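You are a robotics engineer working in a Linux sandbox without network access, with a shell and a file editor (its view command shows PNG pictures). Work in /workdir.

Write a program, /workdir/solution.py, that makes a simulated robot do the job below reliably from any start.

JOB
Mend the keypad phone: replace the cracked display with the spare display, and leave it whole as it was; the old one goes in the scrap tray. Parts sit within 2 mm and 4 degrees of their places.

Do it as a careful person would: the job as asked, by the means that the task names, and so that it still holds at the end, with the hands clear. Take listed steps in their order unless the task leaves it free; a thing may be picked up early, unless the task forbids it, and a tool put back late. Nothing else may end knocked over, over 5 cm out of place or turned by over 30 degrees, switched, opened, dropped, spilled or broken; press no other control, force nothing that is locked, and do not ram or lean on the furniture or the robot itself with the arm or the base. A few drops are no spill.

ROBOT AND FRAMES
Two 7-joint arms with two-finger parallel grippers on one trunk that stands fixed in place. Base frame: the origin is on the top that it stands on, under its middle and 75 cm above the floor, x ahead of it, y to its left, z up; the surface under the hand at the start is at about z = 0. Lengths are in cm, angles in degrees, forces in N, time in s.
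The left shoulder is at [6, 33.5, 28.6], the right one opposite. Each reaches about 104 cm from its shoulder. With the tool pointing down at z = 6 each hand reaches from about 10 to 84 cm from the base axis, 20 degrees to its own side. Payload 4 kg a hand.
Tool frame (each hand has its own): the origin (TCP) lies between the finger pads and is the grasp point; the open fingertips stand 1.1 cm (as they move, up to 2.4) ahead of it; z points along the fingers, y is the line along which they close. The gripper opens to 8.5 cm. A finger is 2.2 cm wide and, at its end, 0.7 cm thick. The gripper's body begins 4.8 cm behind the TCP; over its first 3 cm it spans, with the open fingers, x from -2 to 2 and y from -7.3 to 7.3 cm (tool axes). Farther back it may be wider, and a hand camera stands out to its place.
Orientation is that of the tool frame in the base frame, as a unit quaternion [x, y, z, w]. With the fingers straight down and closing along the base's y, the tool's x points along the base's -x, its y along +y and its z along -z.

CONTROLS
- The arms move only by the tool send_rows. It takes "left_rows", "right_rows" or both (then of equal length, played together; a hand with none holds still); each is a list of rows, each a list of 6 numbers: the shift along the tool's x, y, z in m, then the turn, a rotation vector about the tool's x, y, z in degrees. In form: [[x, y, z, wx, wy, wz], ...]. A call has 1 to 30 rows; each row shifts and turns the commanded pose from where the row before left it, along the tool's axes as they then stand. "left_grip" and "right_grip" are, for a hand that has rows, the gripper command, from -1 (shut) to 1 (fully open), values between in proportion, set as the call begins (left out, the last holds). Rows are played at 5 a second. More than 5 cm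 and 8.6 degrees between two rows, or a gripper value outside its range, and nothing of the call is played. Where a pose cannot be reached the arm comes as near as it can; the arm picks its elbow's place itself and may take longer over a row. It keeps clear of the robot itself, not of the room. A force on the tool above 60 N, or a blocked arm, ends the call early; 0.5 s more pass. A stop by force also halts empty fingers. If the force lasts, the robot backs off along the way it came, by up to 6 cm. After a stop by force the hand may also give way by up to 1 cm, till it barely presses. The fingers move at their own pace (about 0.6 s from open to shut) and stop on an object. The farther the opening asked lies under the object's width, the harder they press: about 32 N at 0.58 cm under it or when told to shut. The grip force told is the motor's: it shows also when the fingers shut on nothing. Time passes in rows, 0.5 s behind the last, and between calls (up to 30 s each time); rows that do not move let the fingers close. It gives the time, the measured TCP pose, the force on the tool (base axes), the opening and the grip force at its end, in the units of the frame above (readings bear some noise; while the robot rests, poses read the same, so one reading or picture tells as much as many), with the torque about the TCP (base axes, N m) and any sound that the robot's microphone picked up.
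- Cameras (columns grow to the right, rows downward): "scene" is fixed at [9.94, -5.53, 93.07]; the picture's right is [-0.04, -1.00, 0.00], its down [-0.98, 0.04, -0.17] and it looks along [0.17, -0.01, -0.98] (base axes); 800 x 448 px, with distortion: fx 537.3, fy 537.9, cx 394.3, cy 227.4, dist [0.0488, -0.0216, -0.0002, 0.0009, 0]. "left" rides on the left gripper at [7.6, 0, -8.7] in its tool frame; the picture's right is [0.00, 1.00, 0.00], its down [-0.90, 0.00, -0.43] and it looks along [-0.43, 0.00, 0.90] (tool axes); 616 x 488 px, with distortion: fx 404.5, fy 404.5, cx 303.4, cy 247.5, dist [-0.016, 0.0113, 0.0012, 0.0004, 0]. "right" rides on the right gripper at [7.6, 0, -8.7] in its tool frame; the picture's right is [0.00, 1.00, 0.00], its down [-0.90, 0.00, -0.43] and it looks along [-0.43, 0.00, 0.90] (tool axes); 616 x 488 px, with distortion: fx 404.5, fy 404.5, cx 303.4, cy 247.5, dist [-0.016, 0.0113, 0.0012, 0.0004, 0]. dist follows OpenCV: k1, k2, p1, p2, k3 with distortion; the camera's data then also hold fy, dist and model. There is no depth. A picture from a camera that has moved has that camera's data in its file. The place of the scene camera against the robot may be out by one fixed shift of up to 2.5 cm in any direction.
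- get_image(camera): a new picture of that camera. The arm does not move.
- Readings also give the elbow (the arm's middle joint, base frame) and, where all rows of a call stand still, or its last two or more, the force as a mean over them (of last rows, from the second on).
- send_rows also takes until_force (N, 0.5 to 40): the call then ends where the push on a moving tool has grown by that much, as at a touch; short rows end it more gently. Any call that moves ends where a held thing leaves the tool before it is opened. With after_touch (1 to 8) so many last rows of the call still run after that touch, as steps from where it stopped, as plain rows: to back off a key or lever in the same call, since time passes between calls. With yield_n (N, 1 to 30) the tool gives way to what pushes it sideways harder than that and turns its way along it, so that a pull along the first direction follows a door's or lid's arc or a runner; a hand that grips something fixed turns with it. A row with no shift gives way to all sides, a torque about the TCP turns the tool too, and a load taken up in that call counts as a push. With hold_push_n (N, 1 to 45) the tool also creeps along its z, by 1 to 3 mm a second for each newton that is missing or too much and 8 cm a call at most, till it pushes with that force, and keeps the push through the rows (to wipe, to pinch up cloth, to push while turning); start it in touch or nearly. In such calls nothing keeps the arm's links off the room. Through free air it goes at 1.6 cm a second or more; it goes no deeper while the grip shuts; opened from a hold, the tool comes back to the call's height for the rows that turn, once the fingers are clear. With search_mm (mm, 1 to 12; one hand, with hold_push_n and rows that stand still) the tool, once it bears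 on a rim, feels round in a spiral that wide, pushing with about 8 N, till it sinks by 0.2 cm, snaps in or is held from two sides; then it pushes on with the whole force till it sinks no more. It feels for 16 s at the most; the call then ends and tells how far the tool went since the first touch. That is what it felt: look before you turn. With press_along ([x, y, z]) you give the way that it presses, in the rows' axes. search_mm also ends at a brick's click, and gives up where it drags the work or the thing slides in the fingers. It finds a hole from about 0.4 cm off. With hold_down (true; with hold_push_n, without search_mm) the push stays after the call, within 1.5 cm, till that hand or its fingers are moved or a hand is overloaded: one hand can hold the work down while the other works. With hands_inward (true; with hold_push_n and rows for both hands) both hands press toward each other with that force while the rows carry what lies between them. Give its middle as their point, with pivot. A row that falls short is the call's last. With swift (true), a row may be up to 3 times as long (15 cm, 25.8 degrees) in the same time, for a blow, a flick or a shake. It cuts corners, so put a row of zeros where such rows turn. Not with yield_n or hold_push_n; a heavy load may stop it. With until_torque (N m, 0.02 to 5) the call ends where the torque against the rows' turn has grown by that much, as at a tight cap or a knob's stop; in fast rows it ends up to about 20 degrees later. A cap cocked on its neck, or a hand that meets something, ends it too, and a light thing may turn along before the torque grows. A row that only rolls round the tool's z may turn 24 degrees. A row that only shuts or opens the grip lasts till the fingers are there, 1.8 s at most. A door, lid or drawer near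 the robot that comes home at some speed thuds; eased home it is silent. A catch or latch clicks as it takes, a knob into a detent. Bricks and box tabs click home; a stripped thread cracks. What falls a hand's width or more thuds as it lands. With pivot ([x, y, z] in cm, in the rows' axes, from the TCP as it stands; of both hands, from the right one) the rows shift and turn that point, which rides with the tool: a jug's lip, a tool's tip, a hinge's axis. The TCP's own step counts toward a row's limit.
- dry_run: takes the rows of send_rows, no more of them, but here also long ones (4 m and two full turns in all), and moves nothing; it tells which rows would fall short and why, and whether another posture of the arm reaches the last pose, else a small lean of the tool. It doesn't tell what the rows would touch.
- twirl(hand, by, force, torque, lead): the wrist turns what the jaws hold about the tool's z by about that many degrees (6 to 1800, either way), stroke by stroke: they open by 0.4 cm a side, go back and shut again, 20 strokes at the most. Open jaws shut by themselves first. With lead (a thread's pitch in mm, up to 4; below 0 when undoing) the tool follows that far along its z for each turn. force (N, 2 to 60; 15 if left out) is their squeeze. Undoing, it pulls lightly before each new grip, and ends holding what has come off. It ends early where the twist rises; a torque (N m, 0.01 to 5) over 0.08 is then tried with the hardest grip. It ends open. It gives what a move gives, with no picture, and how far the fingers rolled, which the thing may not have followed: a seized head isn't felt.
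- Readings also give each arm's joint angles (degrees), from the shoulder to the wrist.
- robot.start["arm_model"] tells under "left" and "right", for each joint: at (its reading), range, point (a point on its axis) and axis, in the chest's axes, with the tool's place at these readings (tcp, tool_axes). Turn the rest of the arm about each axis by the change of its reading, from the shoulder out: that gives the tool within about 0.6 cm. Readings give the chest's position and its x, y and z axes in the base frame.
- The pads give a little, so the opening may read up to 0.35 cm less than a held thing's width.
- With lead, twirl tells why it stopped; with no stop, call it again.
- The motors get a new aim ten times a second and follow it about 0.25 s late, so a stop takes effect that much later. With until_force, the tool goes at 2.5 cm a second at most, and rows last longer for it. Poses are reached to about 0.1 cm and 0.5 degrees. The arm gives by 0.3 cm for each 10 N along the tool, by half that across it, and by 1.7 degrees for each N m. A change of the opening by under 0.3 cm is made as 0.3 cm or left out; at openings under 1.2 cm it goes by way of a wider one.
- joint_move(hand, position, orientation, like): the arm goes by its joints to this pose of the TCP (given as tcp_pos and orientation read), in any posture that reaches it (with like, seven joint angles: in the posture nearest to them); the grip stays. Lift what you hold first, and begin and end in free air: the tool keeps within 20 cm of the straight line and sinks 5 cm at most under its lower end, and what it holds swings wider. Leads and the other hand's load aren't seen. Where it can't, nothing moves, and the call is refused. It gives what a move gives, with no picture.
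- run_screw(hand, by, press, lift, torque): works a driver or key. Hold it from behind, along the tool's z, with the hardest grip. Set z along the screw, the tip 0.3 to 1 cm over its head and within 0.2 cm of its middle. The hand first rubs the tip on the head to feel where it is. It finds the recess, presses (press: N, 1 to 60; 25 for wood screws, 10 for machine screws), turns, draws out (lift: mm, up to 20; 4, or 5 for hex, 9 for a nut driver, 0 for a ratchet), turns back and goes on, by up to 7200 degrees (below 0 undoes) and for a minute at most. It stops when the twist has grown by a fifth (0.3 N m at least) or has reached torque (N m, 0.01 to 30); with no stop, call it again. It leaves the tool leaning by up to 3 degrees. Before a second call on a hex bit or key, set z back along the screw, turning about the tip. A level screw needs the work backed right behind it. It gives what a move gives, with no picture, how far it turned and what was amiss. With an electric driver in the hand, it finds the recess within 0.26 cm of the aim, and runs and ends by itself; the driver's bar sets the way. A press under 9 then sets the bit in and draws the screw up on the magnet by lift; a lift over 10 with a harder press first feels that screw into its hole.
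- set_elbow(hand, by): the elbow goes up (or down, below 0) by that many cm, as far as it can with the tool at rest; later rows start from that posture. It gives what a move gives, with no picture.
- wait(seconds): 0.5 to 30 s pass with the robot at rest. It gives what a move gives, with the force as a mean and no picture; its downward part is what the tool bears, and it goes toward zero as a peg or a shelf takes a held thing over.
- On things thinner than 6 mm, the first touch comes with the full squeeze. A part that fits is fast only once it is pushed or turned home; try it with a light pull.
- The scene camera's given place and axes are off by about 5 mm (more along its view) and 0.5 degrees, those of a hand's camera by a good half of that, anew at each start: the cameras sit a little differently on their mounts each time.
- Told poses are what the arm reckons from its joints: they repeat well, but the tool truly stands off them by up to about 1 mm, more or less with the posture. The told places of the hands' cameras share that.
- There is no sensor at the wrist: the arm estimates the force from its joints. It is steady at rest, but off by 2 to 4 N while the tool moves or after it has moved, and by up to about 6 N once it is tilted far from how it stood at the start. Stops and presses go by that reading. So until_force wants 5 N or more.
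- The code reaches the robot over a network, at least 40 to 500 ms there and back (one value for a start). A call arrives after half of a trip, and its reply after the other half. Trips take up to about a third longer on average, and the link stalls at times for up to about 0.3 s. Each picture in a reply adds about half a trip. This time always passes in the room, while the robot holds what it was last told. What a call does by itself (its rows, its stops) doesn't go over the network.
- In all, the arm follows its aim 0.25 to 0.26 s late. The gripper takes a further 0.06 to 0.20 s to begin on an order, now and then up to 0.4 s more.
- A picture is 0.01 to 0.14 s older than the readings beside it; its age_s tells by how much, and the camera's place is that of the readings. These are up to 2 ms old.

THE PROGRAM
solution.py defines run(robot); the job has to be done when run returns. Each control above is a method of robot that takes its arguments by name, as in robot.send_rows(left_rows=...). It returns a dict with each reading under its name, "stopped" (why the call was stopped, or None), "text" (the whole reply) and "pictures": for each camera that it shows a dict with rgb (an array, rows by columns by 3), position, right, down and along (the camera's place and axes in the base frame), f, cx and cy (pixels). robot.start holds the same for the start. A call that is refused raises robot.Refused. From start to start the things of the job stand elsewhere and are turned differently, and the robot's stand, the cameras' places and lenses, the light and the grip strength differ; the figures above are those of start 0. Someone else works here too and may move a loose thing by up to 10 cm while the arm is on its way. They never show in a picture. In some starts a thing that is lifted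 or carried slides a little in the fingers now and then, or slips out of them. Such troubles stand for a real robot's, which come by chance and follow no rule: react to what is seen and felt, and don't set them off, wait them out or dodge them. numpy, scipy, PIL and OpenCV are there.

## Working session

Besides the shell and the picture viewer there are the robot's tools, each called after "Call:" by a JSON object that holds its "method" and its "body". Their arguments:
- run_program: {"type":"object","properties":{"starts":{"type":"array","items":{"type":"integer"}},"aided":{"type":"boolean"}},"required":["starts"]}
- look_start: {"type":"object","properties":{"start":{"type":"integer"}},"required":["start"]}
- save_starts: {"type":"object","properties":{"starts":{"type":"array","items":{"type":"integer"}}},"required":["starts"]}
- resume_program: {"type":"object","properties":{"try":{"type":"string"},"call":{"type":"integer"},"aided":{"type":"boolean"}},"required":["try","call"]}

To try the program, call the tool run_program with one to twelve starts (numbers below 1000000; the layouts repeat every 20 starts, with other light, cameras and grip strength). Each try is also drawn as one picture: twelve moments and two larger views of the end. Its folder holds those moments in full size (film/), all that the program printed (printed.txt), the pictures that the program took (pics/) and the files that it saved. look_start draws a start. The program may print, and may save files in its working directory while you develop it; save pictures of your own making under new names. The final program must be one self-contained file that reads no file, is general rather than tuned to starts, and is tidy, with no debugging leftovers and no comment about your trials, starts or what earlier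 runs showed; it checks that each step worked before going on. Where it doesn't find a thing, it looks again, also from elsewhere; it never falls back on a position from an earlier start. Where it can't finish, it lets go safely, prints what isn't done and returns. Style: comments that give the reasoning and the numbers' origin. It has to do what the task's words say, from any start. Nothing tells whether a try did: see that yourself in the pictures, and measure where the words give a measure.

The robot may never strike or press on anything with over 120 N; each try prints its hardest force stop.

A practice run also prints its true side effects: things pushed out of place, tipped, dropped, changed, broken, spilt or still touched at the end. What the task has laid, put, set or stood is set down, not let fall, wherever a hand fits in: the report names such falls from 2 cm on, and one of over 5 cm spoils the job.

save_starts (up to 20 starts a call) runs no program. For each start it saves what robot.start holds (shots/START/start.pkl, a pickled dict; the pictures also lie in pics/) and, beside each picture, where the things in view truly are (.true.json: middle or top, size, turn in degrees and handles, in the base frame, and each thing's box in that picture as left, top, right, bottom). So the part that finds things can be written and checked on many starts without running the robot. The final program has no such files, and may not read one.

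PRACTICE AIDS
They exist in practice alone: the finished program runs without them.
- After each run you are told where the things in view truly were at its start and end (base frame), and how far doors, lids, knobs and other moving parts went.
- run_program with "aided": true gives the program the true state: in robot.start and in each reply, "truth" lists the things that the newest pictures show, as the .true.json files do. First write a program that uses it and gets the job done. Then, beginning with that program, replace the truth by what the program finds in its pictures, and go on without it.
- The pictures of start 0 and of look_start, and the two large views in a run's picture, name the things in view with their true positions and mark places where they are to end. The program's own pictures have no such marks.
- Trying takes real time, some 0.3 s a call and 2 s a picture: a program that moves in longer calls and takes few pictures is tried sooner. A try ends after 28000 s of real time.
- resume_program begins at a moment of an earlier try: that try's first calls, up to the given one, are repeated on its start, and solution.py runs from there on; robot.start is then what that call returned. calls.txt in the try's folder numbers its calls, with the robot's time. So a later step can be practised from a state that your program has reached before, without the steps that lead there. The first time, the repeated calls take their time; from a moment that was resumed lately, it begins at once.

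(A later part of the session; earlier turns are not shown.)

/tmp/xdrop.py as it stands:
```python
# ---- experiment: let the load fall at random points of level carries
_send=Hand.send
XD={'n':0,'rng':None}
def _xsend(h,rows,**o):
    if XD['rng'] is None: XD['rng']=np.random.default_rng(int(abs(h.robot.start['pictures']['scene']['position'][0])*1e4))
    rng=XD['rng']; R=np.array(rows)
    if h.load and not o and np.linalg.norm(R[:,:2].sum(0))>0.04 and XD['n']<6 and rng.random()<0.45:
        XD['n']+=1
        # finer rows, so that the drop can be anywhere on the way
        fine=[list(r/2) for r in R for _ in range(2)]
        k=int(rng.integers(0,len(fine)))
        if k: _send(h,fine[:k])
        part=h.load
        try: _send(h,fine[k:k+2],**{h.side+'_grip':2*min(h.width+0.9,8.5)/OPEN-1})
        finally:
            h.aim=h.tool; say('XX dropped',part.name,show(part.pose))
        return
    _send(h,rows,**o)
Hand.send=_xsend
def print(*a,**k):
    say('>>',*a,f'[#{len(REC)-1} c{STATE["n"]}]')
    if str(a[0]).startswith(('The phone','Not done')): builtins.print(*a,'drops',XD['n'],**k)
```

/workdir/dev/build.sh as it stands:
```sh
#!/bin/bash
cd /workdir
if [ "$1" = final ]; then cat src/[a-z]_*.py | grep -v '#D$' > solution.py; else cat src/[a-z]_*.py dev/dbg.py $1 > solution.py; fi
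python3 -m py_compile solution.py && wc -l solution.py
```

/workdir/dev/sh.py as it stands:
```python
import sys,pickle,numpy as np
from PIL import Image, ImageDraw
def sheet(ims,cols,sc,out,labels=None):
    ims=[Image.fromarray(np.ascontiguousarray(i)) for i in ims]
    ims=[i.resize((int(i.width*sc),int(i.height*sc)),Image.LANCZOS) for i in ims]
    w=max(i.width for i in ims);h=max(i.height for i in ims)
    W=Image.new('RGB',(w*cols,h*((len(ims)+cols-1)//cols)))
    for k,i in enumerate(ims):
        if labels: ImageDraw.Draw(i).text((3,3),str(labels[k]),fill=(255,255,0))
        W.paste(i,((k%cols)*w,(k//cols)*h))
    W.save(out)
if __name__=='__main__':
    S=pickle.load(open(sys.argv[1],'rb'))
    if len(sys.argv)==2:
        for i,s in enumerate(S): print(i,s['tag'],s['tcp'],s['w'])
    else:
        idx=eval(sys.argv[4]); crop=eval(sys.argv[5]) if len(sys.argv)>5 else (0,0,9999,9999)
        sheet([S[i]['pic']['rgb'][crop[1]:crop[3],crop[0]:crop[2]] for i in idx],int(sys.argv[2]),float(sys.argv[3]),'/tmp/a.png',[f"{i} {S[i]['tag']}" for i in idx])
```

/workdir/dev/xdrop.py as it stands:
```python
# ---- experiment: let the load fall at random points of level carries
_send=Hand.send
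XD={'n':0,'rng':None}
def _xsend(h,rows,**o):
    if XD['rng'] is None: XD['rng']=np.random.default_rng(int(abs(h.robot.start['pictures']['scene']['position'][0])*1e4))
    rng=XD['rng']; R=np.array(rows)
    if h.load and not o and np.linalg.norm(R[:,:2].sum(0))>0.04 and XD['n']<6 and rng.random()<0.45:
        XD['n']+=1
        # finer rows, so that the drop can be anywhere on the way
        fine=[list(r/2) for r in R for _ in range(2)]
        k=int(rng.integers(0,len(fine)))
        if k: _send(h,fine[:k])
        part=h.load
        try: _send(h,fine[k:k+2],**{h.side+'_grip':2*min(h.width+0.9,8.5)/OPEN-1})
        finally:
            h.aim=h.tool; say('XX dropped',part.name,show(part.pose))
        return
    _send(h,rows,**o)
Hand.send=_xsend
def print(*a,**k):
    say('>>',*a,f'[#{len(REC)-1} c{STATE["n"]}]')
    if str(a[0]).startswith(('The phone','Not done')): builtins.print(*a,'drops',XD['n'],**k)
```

Call:
{"method": "resume_program", "body": {"try": "056_start18", "call": 229, "aided": true}}

```text
start 18: the program ran to its end; ended at 710 s after 194 calls; force stops 0; side effects: none; picture: runs/059_start18/film.png
truly, at the start (base frame, cm): spare display middle [21.6, 10.6, 1.3], turned -81.0 degrees; keypad middle [26.2, -5.0, 2.3], turned -90.0 degrees; display bezel middle [31.3, -5.0, 2.2], turned -90.0 degrees; phone cover middle [28.8, -5.0, 2.2], turned -90.0 degrees; cracked display middle [31.5, -5.0, 2.2], turned -90.0 degrees; scrap top [21.8, -25.4, 0.4], turned -72.0 degrees; leaflet middle [57.6, 0.2, 13.3], turned -85.0 degrees; scrap tray middle [21.8, -25.4, 1.1], turned -72.0 degrees; keypad phone middle [28.8, -5.0, 1.5], turned -90.0 degrees; parts mat middle [26.3, 15.9, 0.6], turned -81.0 degrees
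truly, at the end (base frame, cm): spare display middle [31.5, -5.0, 2.2], turned -90.0 degrees; keypad middle [26.3, -5.0, 2.3], turned -90.0 degrees; display bezel middle [31.3, -5.0, 2.2], turned -90.0 degrees; phone cover middle [28.8, -5.0, 2.2], turned -90.0 degrees; cracked display middle [21.8, -25.4, 0.6], turned -128.0 degrees; scrap top [21.7, -25.4, 0.4], turned -72.0 degrees; parts mat middle [26.3, 16.0, 0.6], turned -80.0 degrees; keypad phone middle [28.8, -5.0, 1.5], turned -90.0 degrees; leaflet middle [57.6, 0.2, 13.3], turned -85.0 degrees
fit the spare display: the spare display is nowhere to be seen
fit the spare display: the spare display is nowhere to be seen
fit the spare display: the spare display is nowhere to be seen
The phone is whole again with the spare display, and the cracked one is in the scrap tray.
```

```bash
cd /workdir; dev/build.sh final; awk 'length>120' solution.py; grep -nE 'note\(|#D|dbg|show\(|open\(|pickle' solution.py; python3 -m pyflakes solution.py 2>/dev/null; cp solution.py dev/final_060.py; md5sum solution.py
```

```text
1296 solution.py
7a0c3030f5f1e5bd3fea7b51162457bd  solution.py
```

Call:
{"method": "run_program", "body": {"starts": [400,401,402,403,404,405,406,407,408,409,410,411]}}

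```text
start 400: the program ran to its end; ended at 269 s after 196 calls; force stops 0; side effects: none; picture: runs/060_start400/film.png
truly, at the start (base frame, cm): spare display middle [26.5, 11.3, 1.3], turned -86.0 degrees; keypad middle [26.2, -5.0, 2.3], turned -90.0 degrees; display bezel middle [31.3, -5.0, 2.2], turned -90.0 degrees; phone cover middle [28.8, -5.0, 2.2], turned -90.0 degrees; cracked display middle [31.5, -5.0, 2.2], turned -90.0 degrees; scrap top [27.6, -21.6, 0.4], turned -90.0 degrees; leaflet middle [57.3, -4.9, 13.3], turned -97.0 degrees; parts mat middle [31.6, 16.2, 0.6], turned -86.0 degrees; scrap tray middle [27.6, -21.6, 1.1], turned -90.0 degrees; keypad phone middle [28.8, -5.0, 1.5], turned -90.0 degrees
truly, at the end (base frame, cm): spare display middle [31.6, -5.0, 2.2], turned -90.0 degrees; keypad middle [26.3, -5.0, 2.3], turned -90.0 degrees; display bezel middle [31.3, -5.0, 2.2], turned -90.0 degrees; phone cover middle [28.8, -5.0, 2.2], turned -90.0 degrees; cracked display middle [27.8, -21.6, 0.6], turned -124.0 degrees; scrap top [27.6, -21.6, 0.4], turned -90.0 degrees; parts mat middle [31.6, 16.2, 0.6], turned -86.0 degrees; keypad phone middle [28.8, -5.0, 1.5], turned -90.0 degrees; leaflet middle [57.3, -4.9, 13.3], turned -97.0 degrees; scrap tray middle [27.6, -21.6, 1.1], turned -90.0 degrees
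The phone is whole again with the spare display, and the cracked one is in the scrap tray.

start 401: the program ran to its end; ended at 291 s after 230 calls; force stops 0; side effects: none; picture: runs/060_start401/film.png
truly, at the start (base frame, cm): spare display middle [21.8, 12.2, 1.3], turned -85.0 degrees; keypad middle [26.2, -5.0, 2.3], turned -90.0 degrees; display bezel middle [31.3, -5.0, 2.2], turned -90.0 degrees; phone cover middle [28.8, -5.0, 2.2], turned -90.0 degrees; cracked display middle [31.5, -5.0, 2.2], turned -90.0 degrees; scrap top [25.2, -22.2, 0.4], turned -66.0 degrees; leaflet middle [55.9, -4.3, 13.3], turned -85.0 degrees; parts mat middle [26.9, 17.1, 0.6], turned -85.0 degrees; keypad phone middle [28.8, -5.0, 1.5], turned -90.0 degrees; scrap tray middle [25.2, -22.2, 1.1], turned -66.0 degrees
truly, at the end (base frame, cm): spare display middle [31.5, -5.0, 2.2], turned -91.0 degrees; keypad middle [26.3, -5.0, 2.3], turned -90.0 degrees; display bezel middle [31.3, -5.0, 2.2], turned -90.0 degrees; phone cover middle [28.8, -5.0, 2.2], turned -90.0 degrees; cracked display middle [25.3, -22.3, 0.6], turned -125.0 degrees; scrap top [25.2, -22.2, 0.4], turned -66.0 degrees; parts mat middle [26.9, 17.1, 0.6], turned -85.0 degrees; keypad phone middle [28.8, -5.0, 1.5], turned -90.0 degrees; leaflet middle [55.9, -4.3, 13.3], turned -85.0 degrees; scrap tray middle [25.2, -22.2, 1.1], turned -66.0 degrees
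take off the keypad: the keypad slipped out of the fingers
take off the bezel: the bezel slipped out of the fingers
fit the spare display: the spare display slipped out of the fingers
The phone is whole again with the spare display, and the cracked one is in the scrap tray.

start 402: the program ran to its end; ended at 314 s after 187 calls; force stops 0; side effects: none; picture: runs/060_start402/film.png
truly, at the start (base frame, cm): spare display middle [33.1, 9.1, 1.3], turned -69.0 degrees; keypad middle [26.2, -5.0, 2.3], turned -90.0 degrees; display bezel middle [31.3, -5.0, 2.2], turned -90.0 degrees; phone cover middle [28.8, -5.0, 2.2], turned -90.0 degrees; cracked display middle [31.5, -5.0, 2.2], turned -90.0 degrees; scrap top [23.1, -17.0, 0.4], turned -87.0 degrees; parts mat middle [36.6, 15.3, 0.6], turned -69.0 degrees; leaflet middle [60.5, -11.3, 13.3], turned -91.0 degrees; keypad phone middle [28.8, -5.0, 1.5], turned -90.0 degrees; scrap tray middle [23.1, -17.0, 1.1], turned -87.0 degrees; shield can middle [44.5, 47.2, 1.2], turned -90.0 degrees
truly, at the end (base frame, cm): spare display middle [31.6, -5.0, 2.2], turned -90.0 degrees; keypad middle [26.3, -5.0, 2.3], turned -90.0 degrees; display bezel middle [31.3, -5.0, 2.2], turned -90.0 degrees; phone cover middle [28.8, -5.0, 2.2], turned -90.0 degrees; cracked display middle [23.1, -17.1, 0.6], turned -126.0 degrees; scrap top [23.1, -17.0, 0.4], turned -87.0 degrees; parts mat middle [36.6, 15.3, 0.6], turned -69.0 degrees; keypad phone middle [28.8, -5.0, 1.5], turned -90.0 degrees; scrap tray middle [23.1, -17.0, 1.1], turned -87.0 degrees; leaflet middle [60.5, -11.3, 13.3], turned -91.0 degrees
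The phone is whole again with the spare display, and the cracked one is in the scrap tray.

start 403: the program ran to its end; ended at 266 s after 218 calls; force stops 0; side effects: none; picture: runs/060_start403/film.png
truly, at the start (base frame, cm): spare display middle [24.4, 11.6, 1.3], turned -93.0 degrees; keypad middle [26.2, -5.0, 2.3], turned -90.0 degrees; display bezel middle [31.3, -5.0, 2.2], turned -90.0 degrees; phone cover middle [28.8, -5.0, 2.2], turned -90.0 degrees; cracked display middle [31.5, -5.0, 2.2], turned -90.0 degrees; scrap top [17.2, -18.3, 0.4], turned -65.0 degrees; leaflet middle [55.1, -7.4, 13.3], turned -90.0 degrees; parts mat middle [30.1, 15.8, 0.6], turned -93.0 degrees; keypad phone middle [28.8, -5.0, 1.5], turned -90.0 degrees
truly, at the end (base frame, cm): spare display middle [31.6, -5.0, 2.2], turned -90.0 degrees; keypad middle [26.3, -5.0, 2.3], turned -90.0 degrees; display bezel middle [31.3, -5.0, 2.2], turned -90.0 degrees; phone cover middle [28.8, -5.0, 2.2], turned -90.0 degrees; cracked display middle [17.2, -18.2, 0.6], turned -129.0 degrees; scrap top [17.2, -18.3, 0.4], turned -65.0 degrees; parts mat middle [30.1, 15.8, 0.6], turned -93.0 degrees; keypad phone middle [28.8, -5.0, 1.5], turned -90.0 degrees; leaflet middle [55.1, -7.4, 13.3], turned -90.0 degrees; scrap tray middle [17.2, -18.3, 1.1], turned -65.0 degrees
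put the cracked display in the scrap tray: the cracked display slipped out of the fingers
put the cracked display in the scrap tray: a finger landed on something beside the cracked display
The phone is whole again with the spare display, and the cracked one is in the scrap tray.

start 404: the program ran to its end; ended at 312 s after 190 calls; force stops 0; side effects: none; picture: runs/060_start404/film.png
truly, at the start (base frame, cm): spare display middle [19.0, 9.1, 1.3], turned -90.0 degrees; keypad middle [26.2, -5.0, 2.3], turned -90.0 degrees; display bezel middle [31.3, -5.0, 2.2], turned -90.0 degrees; phone cover middle [28.8, -5.0, 2.2], turned -90.0 degrees; cracked display middle [31.5, -5.0, 2.2], turned -90.0 degrees; scrap top [21.2, -19.0, 0.4], turned -103.0 degrees; leaflet middle [57.6, 1.8, 13.3], turned -90.0 degrees; parts mat middle [24.5, 13.6, 0.6], turned -90.0 degrees; keypad phone middle [28.8, -5.0, 1.5], turned -90.0 degrees; scrap tray middle [21.2, -19.0, 1.1], turned -103.0 degrees; shield can middle [44.5, 47.2, 1.2], turned -90.0 degrees
truly, at the end (base frame, cm): spare display middle [31.4, -5.0, 2.2], turned -90.0 degrees; keypad middle [26.2, -5.0, 2.3], turned -90.0 degrees; display bezel middle [31.2, -5.0, 2.2], turned -90.0 degrees; phone cover middle [28.8, -5.0, 2.2], turned -90.0 degrees; cracked display middle [21.3, -19.0, 0.6], turned -126.0 degrees; scrap top [21.2, -19.0, 0.4], turned -103.0 degrees; parts mat middle [24.5, 13.6, 0.6], turned -90.0 degrees; keypad phone middle [28.8, -5.0, 1.5], turned -90.0 degrees; leaflet middle [57.6, 1.8, 13.3], turned -90.0 degrees; scrap tray middle [21.2, -19.0, 1.1], turned -103.0 degrees
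The phone is whole again with the spare display, and the cracked one is in the scrap tray.

start 405: the program ran to its end; ended at 243 s after 188 calls; force stops 0; side effects: none; picture: runs/060_start405/film.png
truly, at the start (base frame, cm): spare display middle [20.8, 6.7, 1.3], turned -73.0 degrees; keypad middle [26.2, -5.0, 2.3], turned -90.0 degrees; display bezel middle [31.3, -5.0, 2.2], turned -90.0 degrees; phone cover middle [28.8, -5.0, 2.2], turned -90.0 degrees; cracked display middle [31.5, -5.0, 2.2], turned -90.0 degrees; scrap top [36.4, -19.7, 0.4], turned -91.0 degrees; leaflet middle [55.9, -7.6, 13.3], turned -88.0 degrees; scrap tray middle [36.4, -19.7, 1.1], turned -91.0 degrees; keypad phone middle [28.8, -5.0, 1.5], turned -90.0 degrees; parts mat middle [24.8, 12.6, 0.6], turned -73.0 degrees
truly, at the end (base frame, cm): spare display middle [31.5, -5.1, 2.2], turned -90.0 degrees; keypad middle [26.2, -5.1, 2.4], turned -90.0 degrees; display bezel middle [31.2, -5.1, 2.2], turned -90.0 degrees; phone cover middle [28.8, -5.1, 2.2], turned -90.0 degrees; cracked display middle [36.6, -19.8, 0.6], turned -120.0 degrees; scrap top [36.4, -19.7, 0.4], turned -91.0 degrees; parts mat middle [24.8, 12.6, 0.6], turned -73.0 degrees; keypad phone middle [28.8, -5.1, 1.5], turned -90.0 degrees; leaflet middle [55.9, -7.6, 13.3], turned -88.0 degrees; scrap tray middle [36.4, -19.7, 1.1], turned -91.0 degrees
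The phone is whole again with the spare display, and the cracked one is in the scrap tray.

start 406: the program ran to its end; ended at 247 s after 186 calls; force stops 0; side effects: none; picture: runs/060_start406/film.png
truly, at the start (base frame, cm): spare display middle [20.4, 11.8, 1.3], turned -115.0 degrees; keypad middle [21.2, -5.0, 2.3], turned -90.0 degrees; display bezel middle [26.3, -5.0, 2.2], turned -90.0 degrees; phone cover middle [23.8, -5.0, 2.2], turned -90.0 degrees; cracked display middle [26.5, -5.0, 2.2], turned -90.0 degrees; scrap top [23.3, -16.3, 0.4], turned 104.0 degrees; leaflet middle [53.6, -1.7, 13.3], turned -86.0 degrees; parts mat middle [27.3, 13.5, 0.6], turned -115.0 degrees; keypad phone middle [23.8, -5.0, 1.5], turned -90.0 degrees; scrap tray middle [23.3, -16.3, 1.1], turned 104.0 degrees
truly, at the end (base frame, cm): spare display middle [26.5, -5.0, 2.2], turned -90.0 degrees; keypad middle [21.2, -5.0, 2.3], turned -90.0 degrees; display bezel middle [26.3, -5.0, 2.2], turned -90.0 degrees; phone cover middle [23.8, -5.0, 2.2], turned -90.0 degrees; cracked display middle [23.4, -16.4, 0.6], turned -125.0 degrees; scrap top [23.3, -16.3, 0.4], turned 104.0 degrees; parts mat middle [27.3, 13.5, 0.6], turned -115.0 degrees; keypad phone middle [23.8, -5.0, 1.5], turned -90.0 degrees; leaflet middle [53.6, -1.7, 13.3], turned -86.0 degrees; scrap tray middle [23.3, -16.3, 1.1], turned 104.0 degrees
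The phone is whole again with the spare display, and the cracked one is in the scrap tray.

start 407: the program ran to its end; ended at 292 s after 186 calls; force stops 0; side effects: none; picture: runs/060_start407/film.png
truly, at the start (base frame, cm): spare display middle [25.3, 6.3, 1.3], turned -92.0 degrees; keypad middle [26.2, -5.0, 2.3], turned -90.0 degrees; display bezel middle [31.3, -5.0, 2.2], turned -90.0 degrees; phone cover middle [28.8, -5.0, 2.2], turned -90.0 degrees; cracked display middle [31.5, -5.0, 2.2], turned -90.0 degrees; scrap top [21.5, -19.6, 0.4], turned -55.0 degrees; parts mat middle [30.9, 10.7, 0.6], turned -92.0 degrees; leaflet middle [56.7, -7.2, 13.3], turned -84.0 degrees; keypad phone middle [28.8, -5.0, 1.5], turned -90.0 degrees; scrap tray middle [21.5, -19.6, 1.1], turned -55.0 degrees; shield can middle [44.5, 47.2, 1.2], turned -90.0 degrees
truly, at the end (base frame, cm): spare display middle [31.5, -5.0, 2.2], turned -90.0 degrees; keypad middle [26.2, -5.1, 2.4], turned -90.0 degrees; display bezel middle [31.2, -5.0, 2.2], turned -90.0 degrees; phone cover middle [28.8, -5.0, 2.2], turned -90.0 degrees; cracked display middle [21.6, -19.7, 0.6], turned -127.0 degrees; scrap top [21.5, -19.6, 0.4], turned -55.0 degrees; parts mat middle [30.9, 10.7, 0.6], turned -92.0 degrees; keypad phone middle [28.8, -5.0, 1.5], turned -90.0 degrees; leaflet middle [56.7, -7.2, 13.3], turned -84.0 degrees; scrap tray middle [21.5, -19.6, 1.1], turned -55.0 degrees
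The phone is whole again with the spare display, and the cracked one is in the scrap tray.

start 408: the program ran to its end; ended at 270 s after 199 calls; force stops 0; side effects: none; picture: runs/060_start408/film.png
truly, at the start (base frame, cm): spare display middle [11.8, 9.7, 1.3], turned -101.0 degrees; keypad middle [21.2, -5.0, 2.3], turned -90.0 degrees; display bezel middle [26.3, -5.0, 2.2], turned -90.0 degrees; phone cover middle [23.8, -5.0, 2.2], turned -90.0 degrees; cracked display middle [26.5, -5.0, 2.2], turned -90.0 degrees; scrap top [28.4, -26.2, 0.4], turned -70.0 degrees; leaflet middle [52.8, 0.1, 13.3], turned -90.0 degrees; keypad phone middle [23.8, -5.0, 1.5], turned -90.0 degrees; scrap tray middle [28.4, -26.2, 1.1], turned -70.0 degrees; parts mat middle [18.1, 13.1, 0.6], turned -101.0 degrees
truly, at the end (base frame, cm): spare display middle [26.5, -5.0, 2.2], turned -90.0 degrees; keypad middle [21.3, -5.0, 2.3], turned -90.0 degrees; display bezel middle [26.3, -5.0, 2.2], turned -90.0 degrees; phone cover middle [23.8, -5.0, 2.2], turned -90.0 degrees; cracked display middle [28.6, -26.3, 0.6], turned -125.0 degrees; scrap top [28.4, -26.2, 0.4], turned -70.0 degrees; parts mat middle [18.1, 13.1, 0.6], turned -101.0 degrees; keypad phone middle [23.8, -5.0, 1.5], turned -90.0 degrees; leaflet middle [52.8, 0.1, 13.3], turned -90.0 degrees
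The phone is whole again with the spare display, and the cracked one is in the scrap tray.

start 409: the program ran to its end; ended at 239 s after 188 calls; force stops 0; side effects: none; picture: runs/060_start409/film.png
truly, at the start (base frame, cm): spare display middle [19.7, 5.2, 1.3], turned -86.0 degrees; keypad middle [26.2, -5.0, 2.3], turned -90.0 degrees; display bezel middle [31.3, -5.0, 2.2], turned -90.0 degrees; phone cover middle [28.8, -5.0, 2.2], turned -90.0 degrees; cracked display middle [31.5, -5.0, 2.2], turned -90.0 degrees; scrap top [22.9, -24.6, 0.4], turned -97.0 degrees; leaflet middle [55.3, -13.6, 13.3], turned -93.0 degrees; parts mat middle [24.9, 10.0, 0.6], turned -86.0 degrees; keypad phone middle [28.8, -5.0, 1.5], turned -90.0 degrees; scrap tray middle [22.9, -24.6, 1.1], turned -97.0 degrees
truly, at the end (base frame, cm): spare display middle [31.5, -5.0, 2.2], turned -90.0 degrees; keypad middle [26.2, -5.0, 2.3], turned -90.0 degrees; display bezel middle [31.2, -5.0, 2.2], turned -90.0 degrees; phone cover middle [28.8, -5.0, 2.2], turned -90.0 degrees; cracked display middle [23.0, -24.7, 0.6], turned -127.0 degrees; scrap top [22.9, -24.7, 0.4], turned -97.0 degrees; parts mat middle [24.9, 10.0, 0.6], turned -86.0 degrees; keypad phone middle [28.8, -5.0, 1.5], turned -90.0 degrees; leaflet middle [55.3, -13.6, 13.3], turned -93.0 degrees; scrap tray middle [22.9, -24.7, 1.1], turned -97.0 degrees
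The phone is whole again with the spare display, and the cracked one is in the scrap tray.

start 410: the program ran to its end; ended at 347 s after 259 calls; force stops 0; side effects: none; picture: runs/060_start410/film.png
truly, at the start (base frame, cm): spare display middle [19.6, 14.8, 1.3], turned -121.0 degrees; keypad middle [26.2, -5.0, 2.3], turned -90.0 degrees; display bezel middle [31.3, -5.0, 2.2], turned -90.0 degrees; phone cover middle [28.8, -5.0, 2.2], turned -90.0 degrees; cracked display middle [31.5, -5.0, 2.2], turned -90.0 degrees; scrap top [34.1, -21.2, 0.4], turned -109.0 degrees; leaflet middle [57.2, -12.4, 13.3], turned -94.0 degrees; scrap tray middle [34.1, -21.2, 1.1], turned -109.0 degrees; parts mat middle [26.6, 15.8, 0.6], turned -121.0 degrees; keypad phone middle [28.8, -5.0, 1.5], turned -90.0 degrees
truly, at the end (base frame, cm): spare display middle [31.5, -5.0, 2.2], turned -90.0 degrees; keypad middle [26.3, -5.0, 2.3], turned -90.0 degrees; display bezel middle [31.3, -5.0, 2.2], turned -90.0 degrees; phone cover middle [28.8, -5.0, 2.2], turned -90.0 degrees; cracked display middle [34.3, -21.3, 0.6], turned -121.0 degrees; scrap top [34.1, -21.2, 0.4], turned -109.0 degrees; parts mat middle [26.6, 15.8, 0.6], turned -121.0 degrees; keypad phone middle [28.8, -5.0, 1.5], turned -90.0 degrees; leaflet middle [57.2, -12.4, 13.3], turned -94.0 degrees; scrap tray middle [34.1, -21.2, 1.1], turned -109.0 degrees
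fit the spare display: the spare display slipped out of the fingers
fit the spare display: the spare display needs a new grip
fit the spare display: the spare display slipped out of the fingers
The phone is whole again with the spare display, and the cracked one is in the scrap tray.

start 411: the program ran to its end; ended at 274 s after 199 calls; force stops 0; side effects: none; picture: runs/060_start411/film.png
truly, at the start (base frame, cm): spare display middle [17.6, 5.0, 1.3], turned -103.0 degrees; keypad middle [21.2, -10.0, 2.3], turned -90.0 degrees; display bezel middle [26.3, -10.0, 2.2], turned -90.0 degrees; phone cover middle [23.8, -10.0, 2.2], turned -90.0 degrees; cracked display middle [26.5, -10.0, 2.2], turned -90.0 degrees; scrap top [27.2, -23.9, 0.4], turned -115.0 degrees; leaflet middle [51.9, -1.1, 13.3], turned -91.0 degrees; keypad phone middle [23.8, -10.0, 1.5], turned -90.0 degrees; parts mat middle [23.9, 8.2, 0.6], turned -103.0 degrees; scrap tray middle [27.2, -23.9, 1.1], turned -115.0 degrees
truly, at the end (base frame, cm): spare display middle [26.5, -10.0, 2.2], turned -90.0 degrees; keypad middle [21.3, -10.1, 2.4], turned -90.0 degrees; display bezel middle [26.3, -10.0, 2.2], turned -90.0 degrees; phone cover middle [23.8, -10.0, 2.2], turned -90.0 degrees; cracked display middle [27.3, -23.9, 0.6], turned -125.0 degrees; scrap top [27.2, -23.9, 0.4], turned -115.0 degrees; parts mat middle [23.9, 8.2, 0.6], turned -103.0 degrees; leaflet middle [51.9, -1.1, 13.3], turned -91.0 degrees; keypad phone middle [23.8, -10.0, 1.5], turned -90.0 degrees; shield can middle [39.5, 42.2, 1.2], turned -90.0 degrees; scrap tray middle [27.2, -23.9, 1.1], turned -115.0 degrees
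take off the keypad: the keypad slipped out of the fingers
The phone is whole again with the spare display, and the cracked one is in the scrap tray.
```

```bash
cd /workdir; cat dev/endcheck.py | head -40; python3 dev/endcheck.py 060
```

```text
# usage: endcheck.py RUN  -> cover and keypad, last picture against first close picture (mm)
exec(open('/workdir/dev/use.py').read())
import json
def vw(p):
    d=json.load(open(p[:-4]+'.json')); d['rgb']=cv2.imread(p)[:,:,::-1].copy(); return View(d)
def meas(p):
    v=vw(p); c=v.camera
    g=shift(c[0,3]+7.6,c[1,3],2.55)
    C=find(v,COVER,g,2.0,10)
    if C is None: return None
    K=Fit(v,KEYPAD,C@shift(-2.63,0,0.107),LOOSE,(4,3,2,2))
    return C,K.pose,K.match
for r in sorted(glob.glob(f'/workdir/runs/{sys.argv[1]}_*')):
    ps=sorted(glob.glob(r+'/pics/*_left.png'),key=lambda p:int(os.path.basename(p).split('_')[0]))
    last=meas(ps[-1]); cl=np.array(json.load(open(ps[-1][:-4]+'.json'))['position'])
    first=None
    for p in ps[1:25]:
        if np.linalg.norm(np.array(json.load(open(p[:-4]+'.json'))['position'])-cl)<.6:
            first=meas(p); break
    if first is None or last is None: print(r,'?'); continue
    hz=lambda T,m: carry(T,m.corners()[1::2])[:,2]
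    print(r[-8:],'cover dz',(10*(hz(last[0],COVER)-hz(first[0],COVER))).round(1),'keypad dz',(10*(hz(last[1],KEYPAD)-hz(first[1],KEYPAD))).round(1),'keypad dxy',(10*((inverse(last[0])@last[1])[:2,3]-(inverse(first[0])@first[1])[:2,3])).round(1),round(last[2],2))
start400 cover dz [ 0.  -0.  -0.  -0.1] keypad dz [-0.  -0.1 -0.  -0.1] keypad dxy [ 0.2 -0.1] 0.76
start401 cover dz [-0.1  0.5 -0.6 -0. ] keypad dz [-0.  -0.  -0.2 -0.1] keypad dxy [-0.   0.2] 0.86
start402 cover dz [0.8 1.  0.1 0.3] keypad dz [0.1 0.1 0.2 0.2] keypad dxy [ 0.2 -0.1] 0.76
start403 cover dz [ 0.5  0.5 -0.3 -0.3] keypad dz [0.  0.1 0.  0. ] keypad dxy [-0.3  0. ] 0.78
start404 cover dz [-0.1  0.7  0.6  1.3] keypad dz [0.4 0.4 0.4 0.4] keypad dxy [0.5 0. ] 0.66
start405 cover dz [ 0.1 -0.1  0.2  0. ] keypad dz [ 0.2  0.   0.1 -0. ] keypad dxy [-0.1 -0.1] 0.8
start406 cover dz [0.3 0.3 0.2 0.2] keypad dz [-0.   0.1  0.2  0.3] keypad dxy [-0.2 -0.1] 0.78
start407 cover dz [-0.  -0.3 -0.1 -0.3] keypad dz [-0.  -0.1 -0.  -0.2] keypad dxy [-0.2 -0. ] 0.72
start408 cover dz [ 0.2  0.1  0.1 -0. ] keypad dz [-0.  -0.  -0.1 -0. ] keypad dxy [0.1 0.1] 0.78
start409 cover dz [ 0.4  0.1  0.1 -0.3] keypad dz [ 0.3  0.   0.2 -0.1] keypad dxy [-0.4 -0.1] 0.72
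start410 cover dz [ 0.2  0.3 -0.1  0. ] keypad dz [-0.2 -0.1 -0.1 -0. ] keypad dxy [ 0.4 -0.1] 0.81
start411 cover dz [ 0.2  0.2 -0.   0. ] keypad dz [0.1 0.2 0.1 0.2] keypad dxy [-0.1 -0.2] 0.77
```

View /workdir/runs/060_start411/film.png

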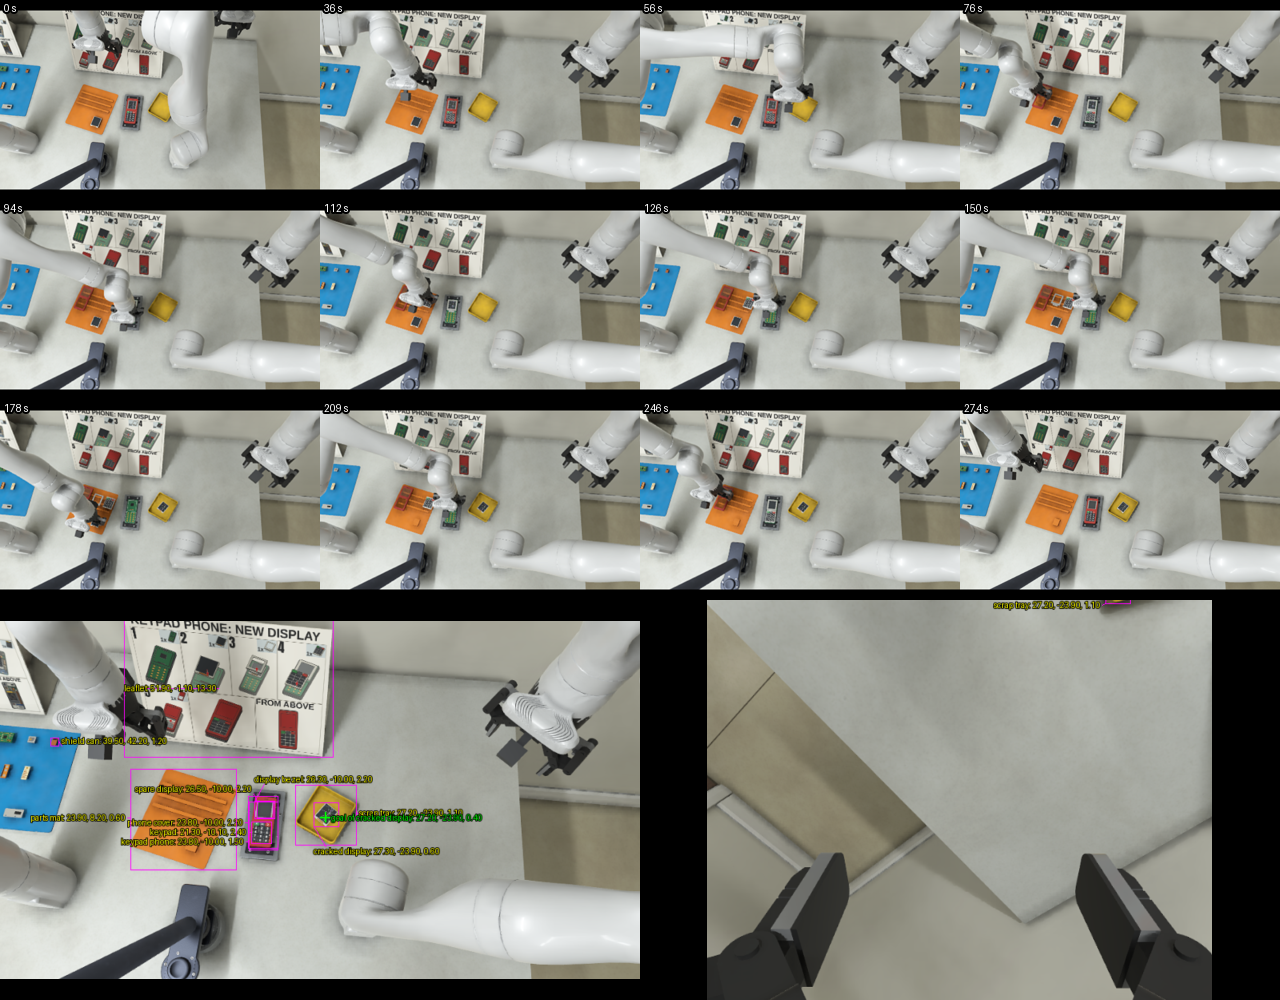

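```bash
cd /workdir; tail -25 runs/060_start404/calls.txt; ls runs/060_start404 runs/060_start404/pics | tail -20; cat /tmp/s.py; cat dev/resume.py
```

```text
166 270.6 s send_rows
167 271.8 s send_rows
168 272.2 s get_image
169 275.8 s send_rows
170 276.2 s get_image
171 278.4 s send_rows
172 281.2 s send_rows
173 282.5 s send_rows
174 284.2 s send_rows
175 285.3 s send_rows
176 285.8 s get_image
177 289.3 s send_rows
178 289.8 s get_image
179 292.9 s send_rows
180 293.4 s get_image
181 295.4 s send_rows
182 298.2 s send_rows
183 298.6 s get_image
184 303.1 s send_rows
185 304.7 s send_rows
186 305.8 s send_rows
187 307.0 s send_rows
188 307.4 s get_image
189 309.6 s send_rows
190 311.7 s send_rows
192_left.json
192_left.png
194_left.json
194_left.png
197_left.json
197_left.png
202_left.json
202_left.png
204_left.json
204_left.png
211_left.json
211_left.png
213_left.json
213_left.png
215_left.json
215_left.png
218_left.json
218_left.png
224_left.json
224_left.png
import sys; sys.path.insert(0,'dev')
from sh import sheet
import cv2,json
ks=sys.argv[2:]
ims=[cv2.imread(f'runs/{sys.argv[1]}/pics/{int(k):03d}_left.png')[:,:,::-1] for k in ks]
sheet(ims,3,0.8,'/tmp/a.png',ks)
for k in ks: print(k,json.load(open(f'runs/{sys.argv[1]}/pics/{int(k):03d}_left.json'))['position'])

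def resumed(robot):
    robot.start['pictures']=dict(robot.start.get('pictures') or {},**robot.get_image(camera='left')['pictures'])
    robot=Spy(robot); job=Job(robot); h=job.hand
    job.ready_hand()
    return job,h
def finish():
    open('log.txt','w').write('\n'.join(LOG)+'\n')
    for r in REC: r['free']=np.packbits(r['free'])
    pickle.dump(REC,open('rec.pkl','wb'))
```

```bash
cd /workdir; cat > /tmp/x.py <<'E'
def run(robot):
    import builtins
    builtins.print([l for l in robot.start['text'].splitlines() if l.startswith(('heard','stopped'))], robot.start['stopped'])
    o=robot.send_rows(left_rows=[[0]*6],left_grip=0.45)
    o=robot.send_rows(left_rows=[[0,0,-0.02,0,0,0]]*2)
    o=robot.get_image(camera='left')
    t=o['truth']; t=t['things'] if isinstance(t,dict) else t
    for x in t: builtins.print(x['name'],x['centre'],x['yaw'],x['tilt'])
E
dev/build.sh /tmp/x.py; python3 /tmp/s.py 060_start404 $(ls runs/060_start404/pics | grep png | sed 's/_.*//' | sort -n | sed -n '9,10p;$p' | tr '\n' ' ')
```

```text
1374 solution.py
022 [13.48, 9.12, 18.93]
025 [18.56, -0.05, 31.93]
224 [21.34, -4.95, 14.8]
```

Call:
{"method": "resume_program", "body": {"try": "060_start404", "call": 184, "aided": true}}

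```text
start 404: the program crashed; ended at 307 s after 3 calls; force stops 0; side effects: none; picture: runs/061_start404/film.png
truly, at the start (base frame, cm): spare display middle [19.0, 9.1, 1.3], turned -90.0 degrees; keypad middle [26.2, -5.0, 2.3], turned -90.0 degrees; display bezel middle [31.3, -5.0, 2.2], turned -90.0 degrees; phone cover middle [28.8, -5.0, 2.2], turned -90.0 degrees; cracked display middle [31.5, -5.0, 2.2], turned -90.0 degrees; scrap top [21.2, -19.0, 0.4], turned -103.0 degrees; leaflet middle [57.6, 1.8, 13.3], turned -90.0 degrees; parts mat middle [24.5, 13.6, 0.6], turned -90.0 degrees; keypad phone middle [28.8, -5.0, 1.5], turned -90.0 degrees; scrap tray middle [21.2, -19.0, 1.1], turned -103.0 degrees; shield can middle [44.5, 47.2, 1.2], turned -90.0 degrees
truly, at the end (base frame, cm): spare display middle [31.4, -5.0, 2.2], turned -90.0 degrees; keypad middle [26.2, -5.0, 2.3], turned -90.0 degrees; display bezel middle [31.2, -5.0, 2.2], turned -90.0 degrees; phone cover middle [28.8, -5.0, 2.2], turned -90.0 degrees; cracked display middle [21.3, -19.0, 0.6], turned -126.0 degrees; scrap top [21.2, -19.0, 0.4], turned -103.0 degrees; keypad phone middle [28.8, -5.0, 1.5], turned -90.0 degrees; scrap tray middle [21.2, -19.0, 1.1], turned -103.0 degrees; parts mat middle [24.5, 13.6, 0.6], turned -90.0 degrees; leaflet middle [57.6, 1.8, 13.3], turned -90.0 degrees
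['heard: snap', "stopped in row 14 (left hand): the force on the tool changed by as much as was asked; the commanded pose now lies on the row's line, as far along as the tool got"] stopped in row 14 (left hand): the force on the tool changed by as much as was asked; the commanded pose now lies on the row's line, as far along as the tool got
spare display [31.4, -5.0, 2.2] -90.0 0
keypad [26.2, -5.0, 2.3] -90.0 0
display bezel [31.2, -5.0, 2.2] -90.0 0
phone cover [28.8, -5.0, 2.2] -90.0 0
cracked display [21.3, -19.0, 0.6] -126.0 0
Traceback (most recent call last):
  File "solution.py", line 1374, in run
    for x in t: builtins.print(x['name'],x['centre'],x['yaw'],x['tilt'])
                                         ~^^^^^^^^^^
KeyError: 'centre'
```

```bash
cd /workdir; dev/build.sh dev/xdrop.py
```

```text
1388 solution.py
```

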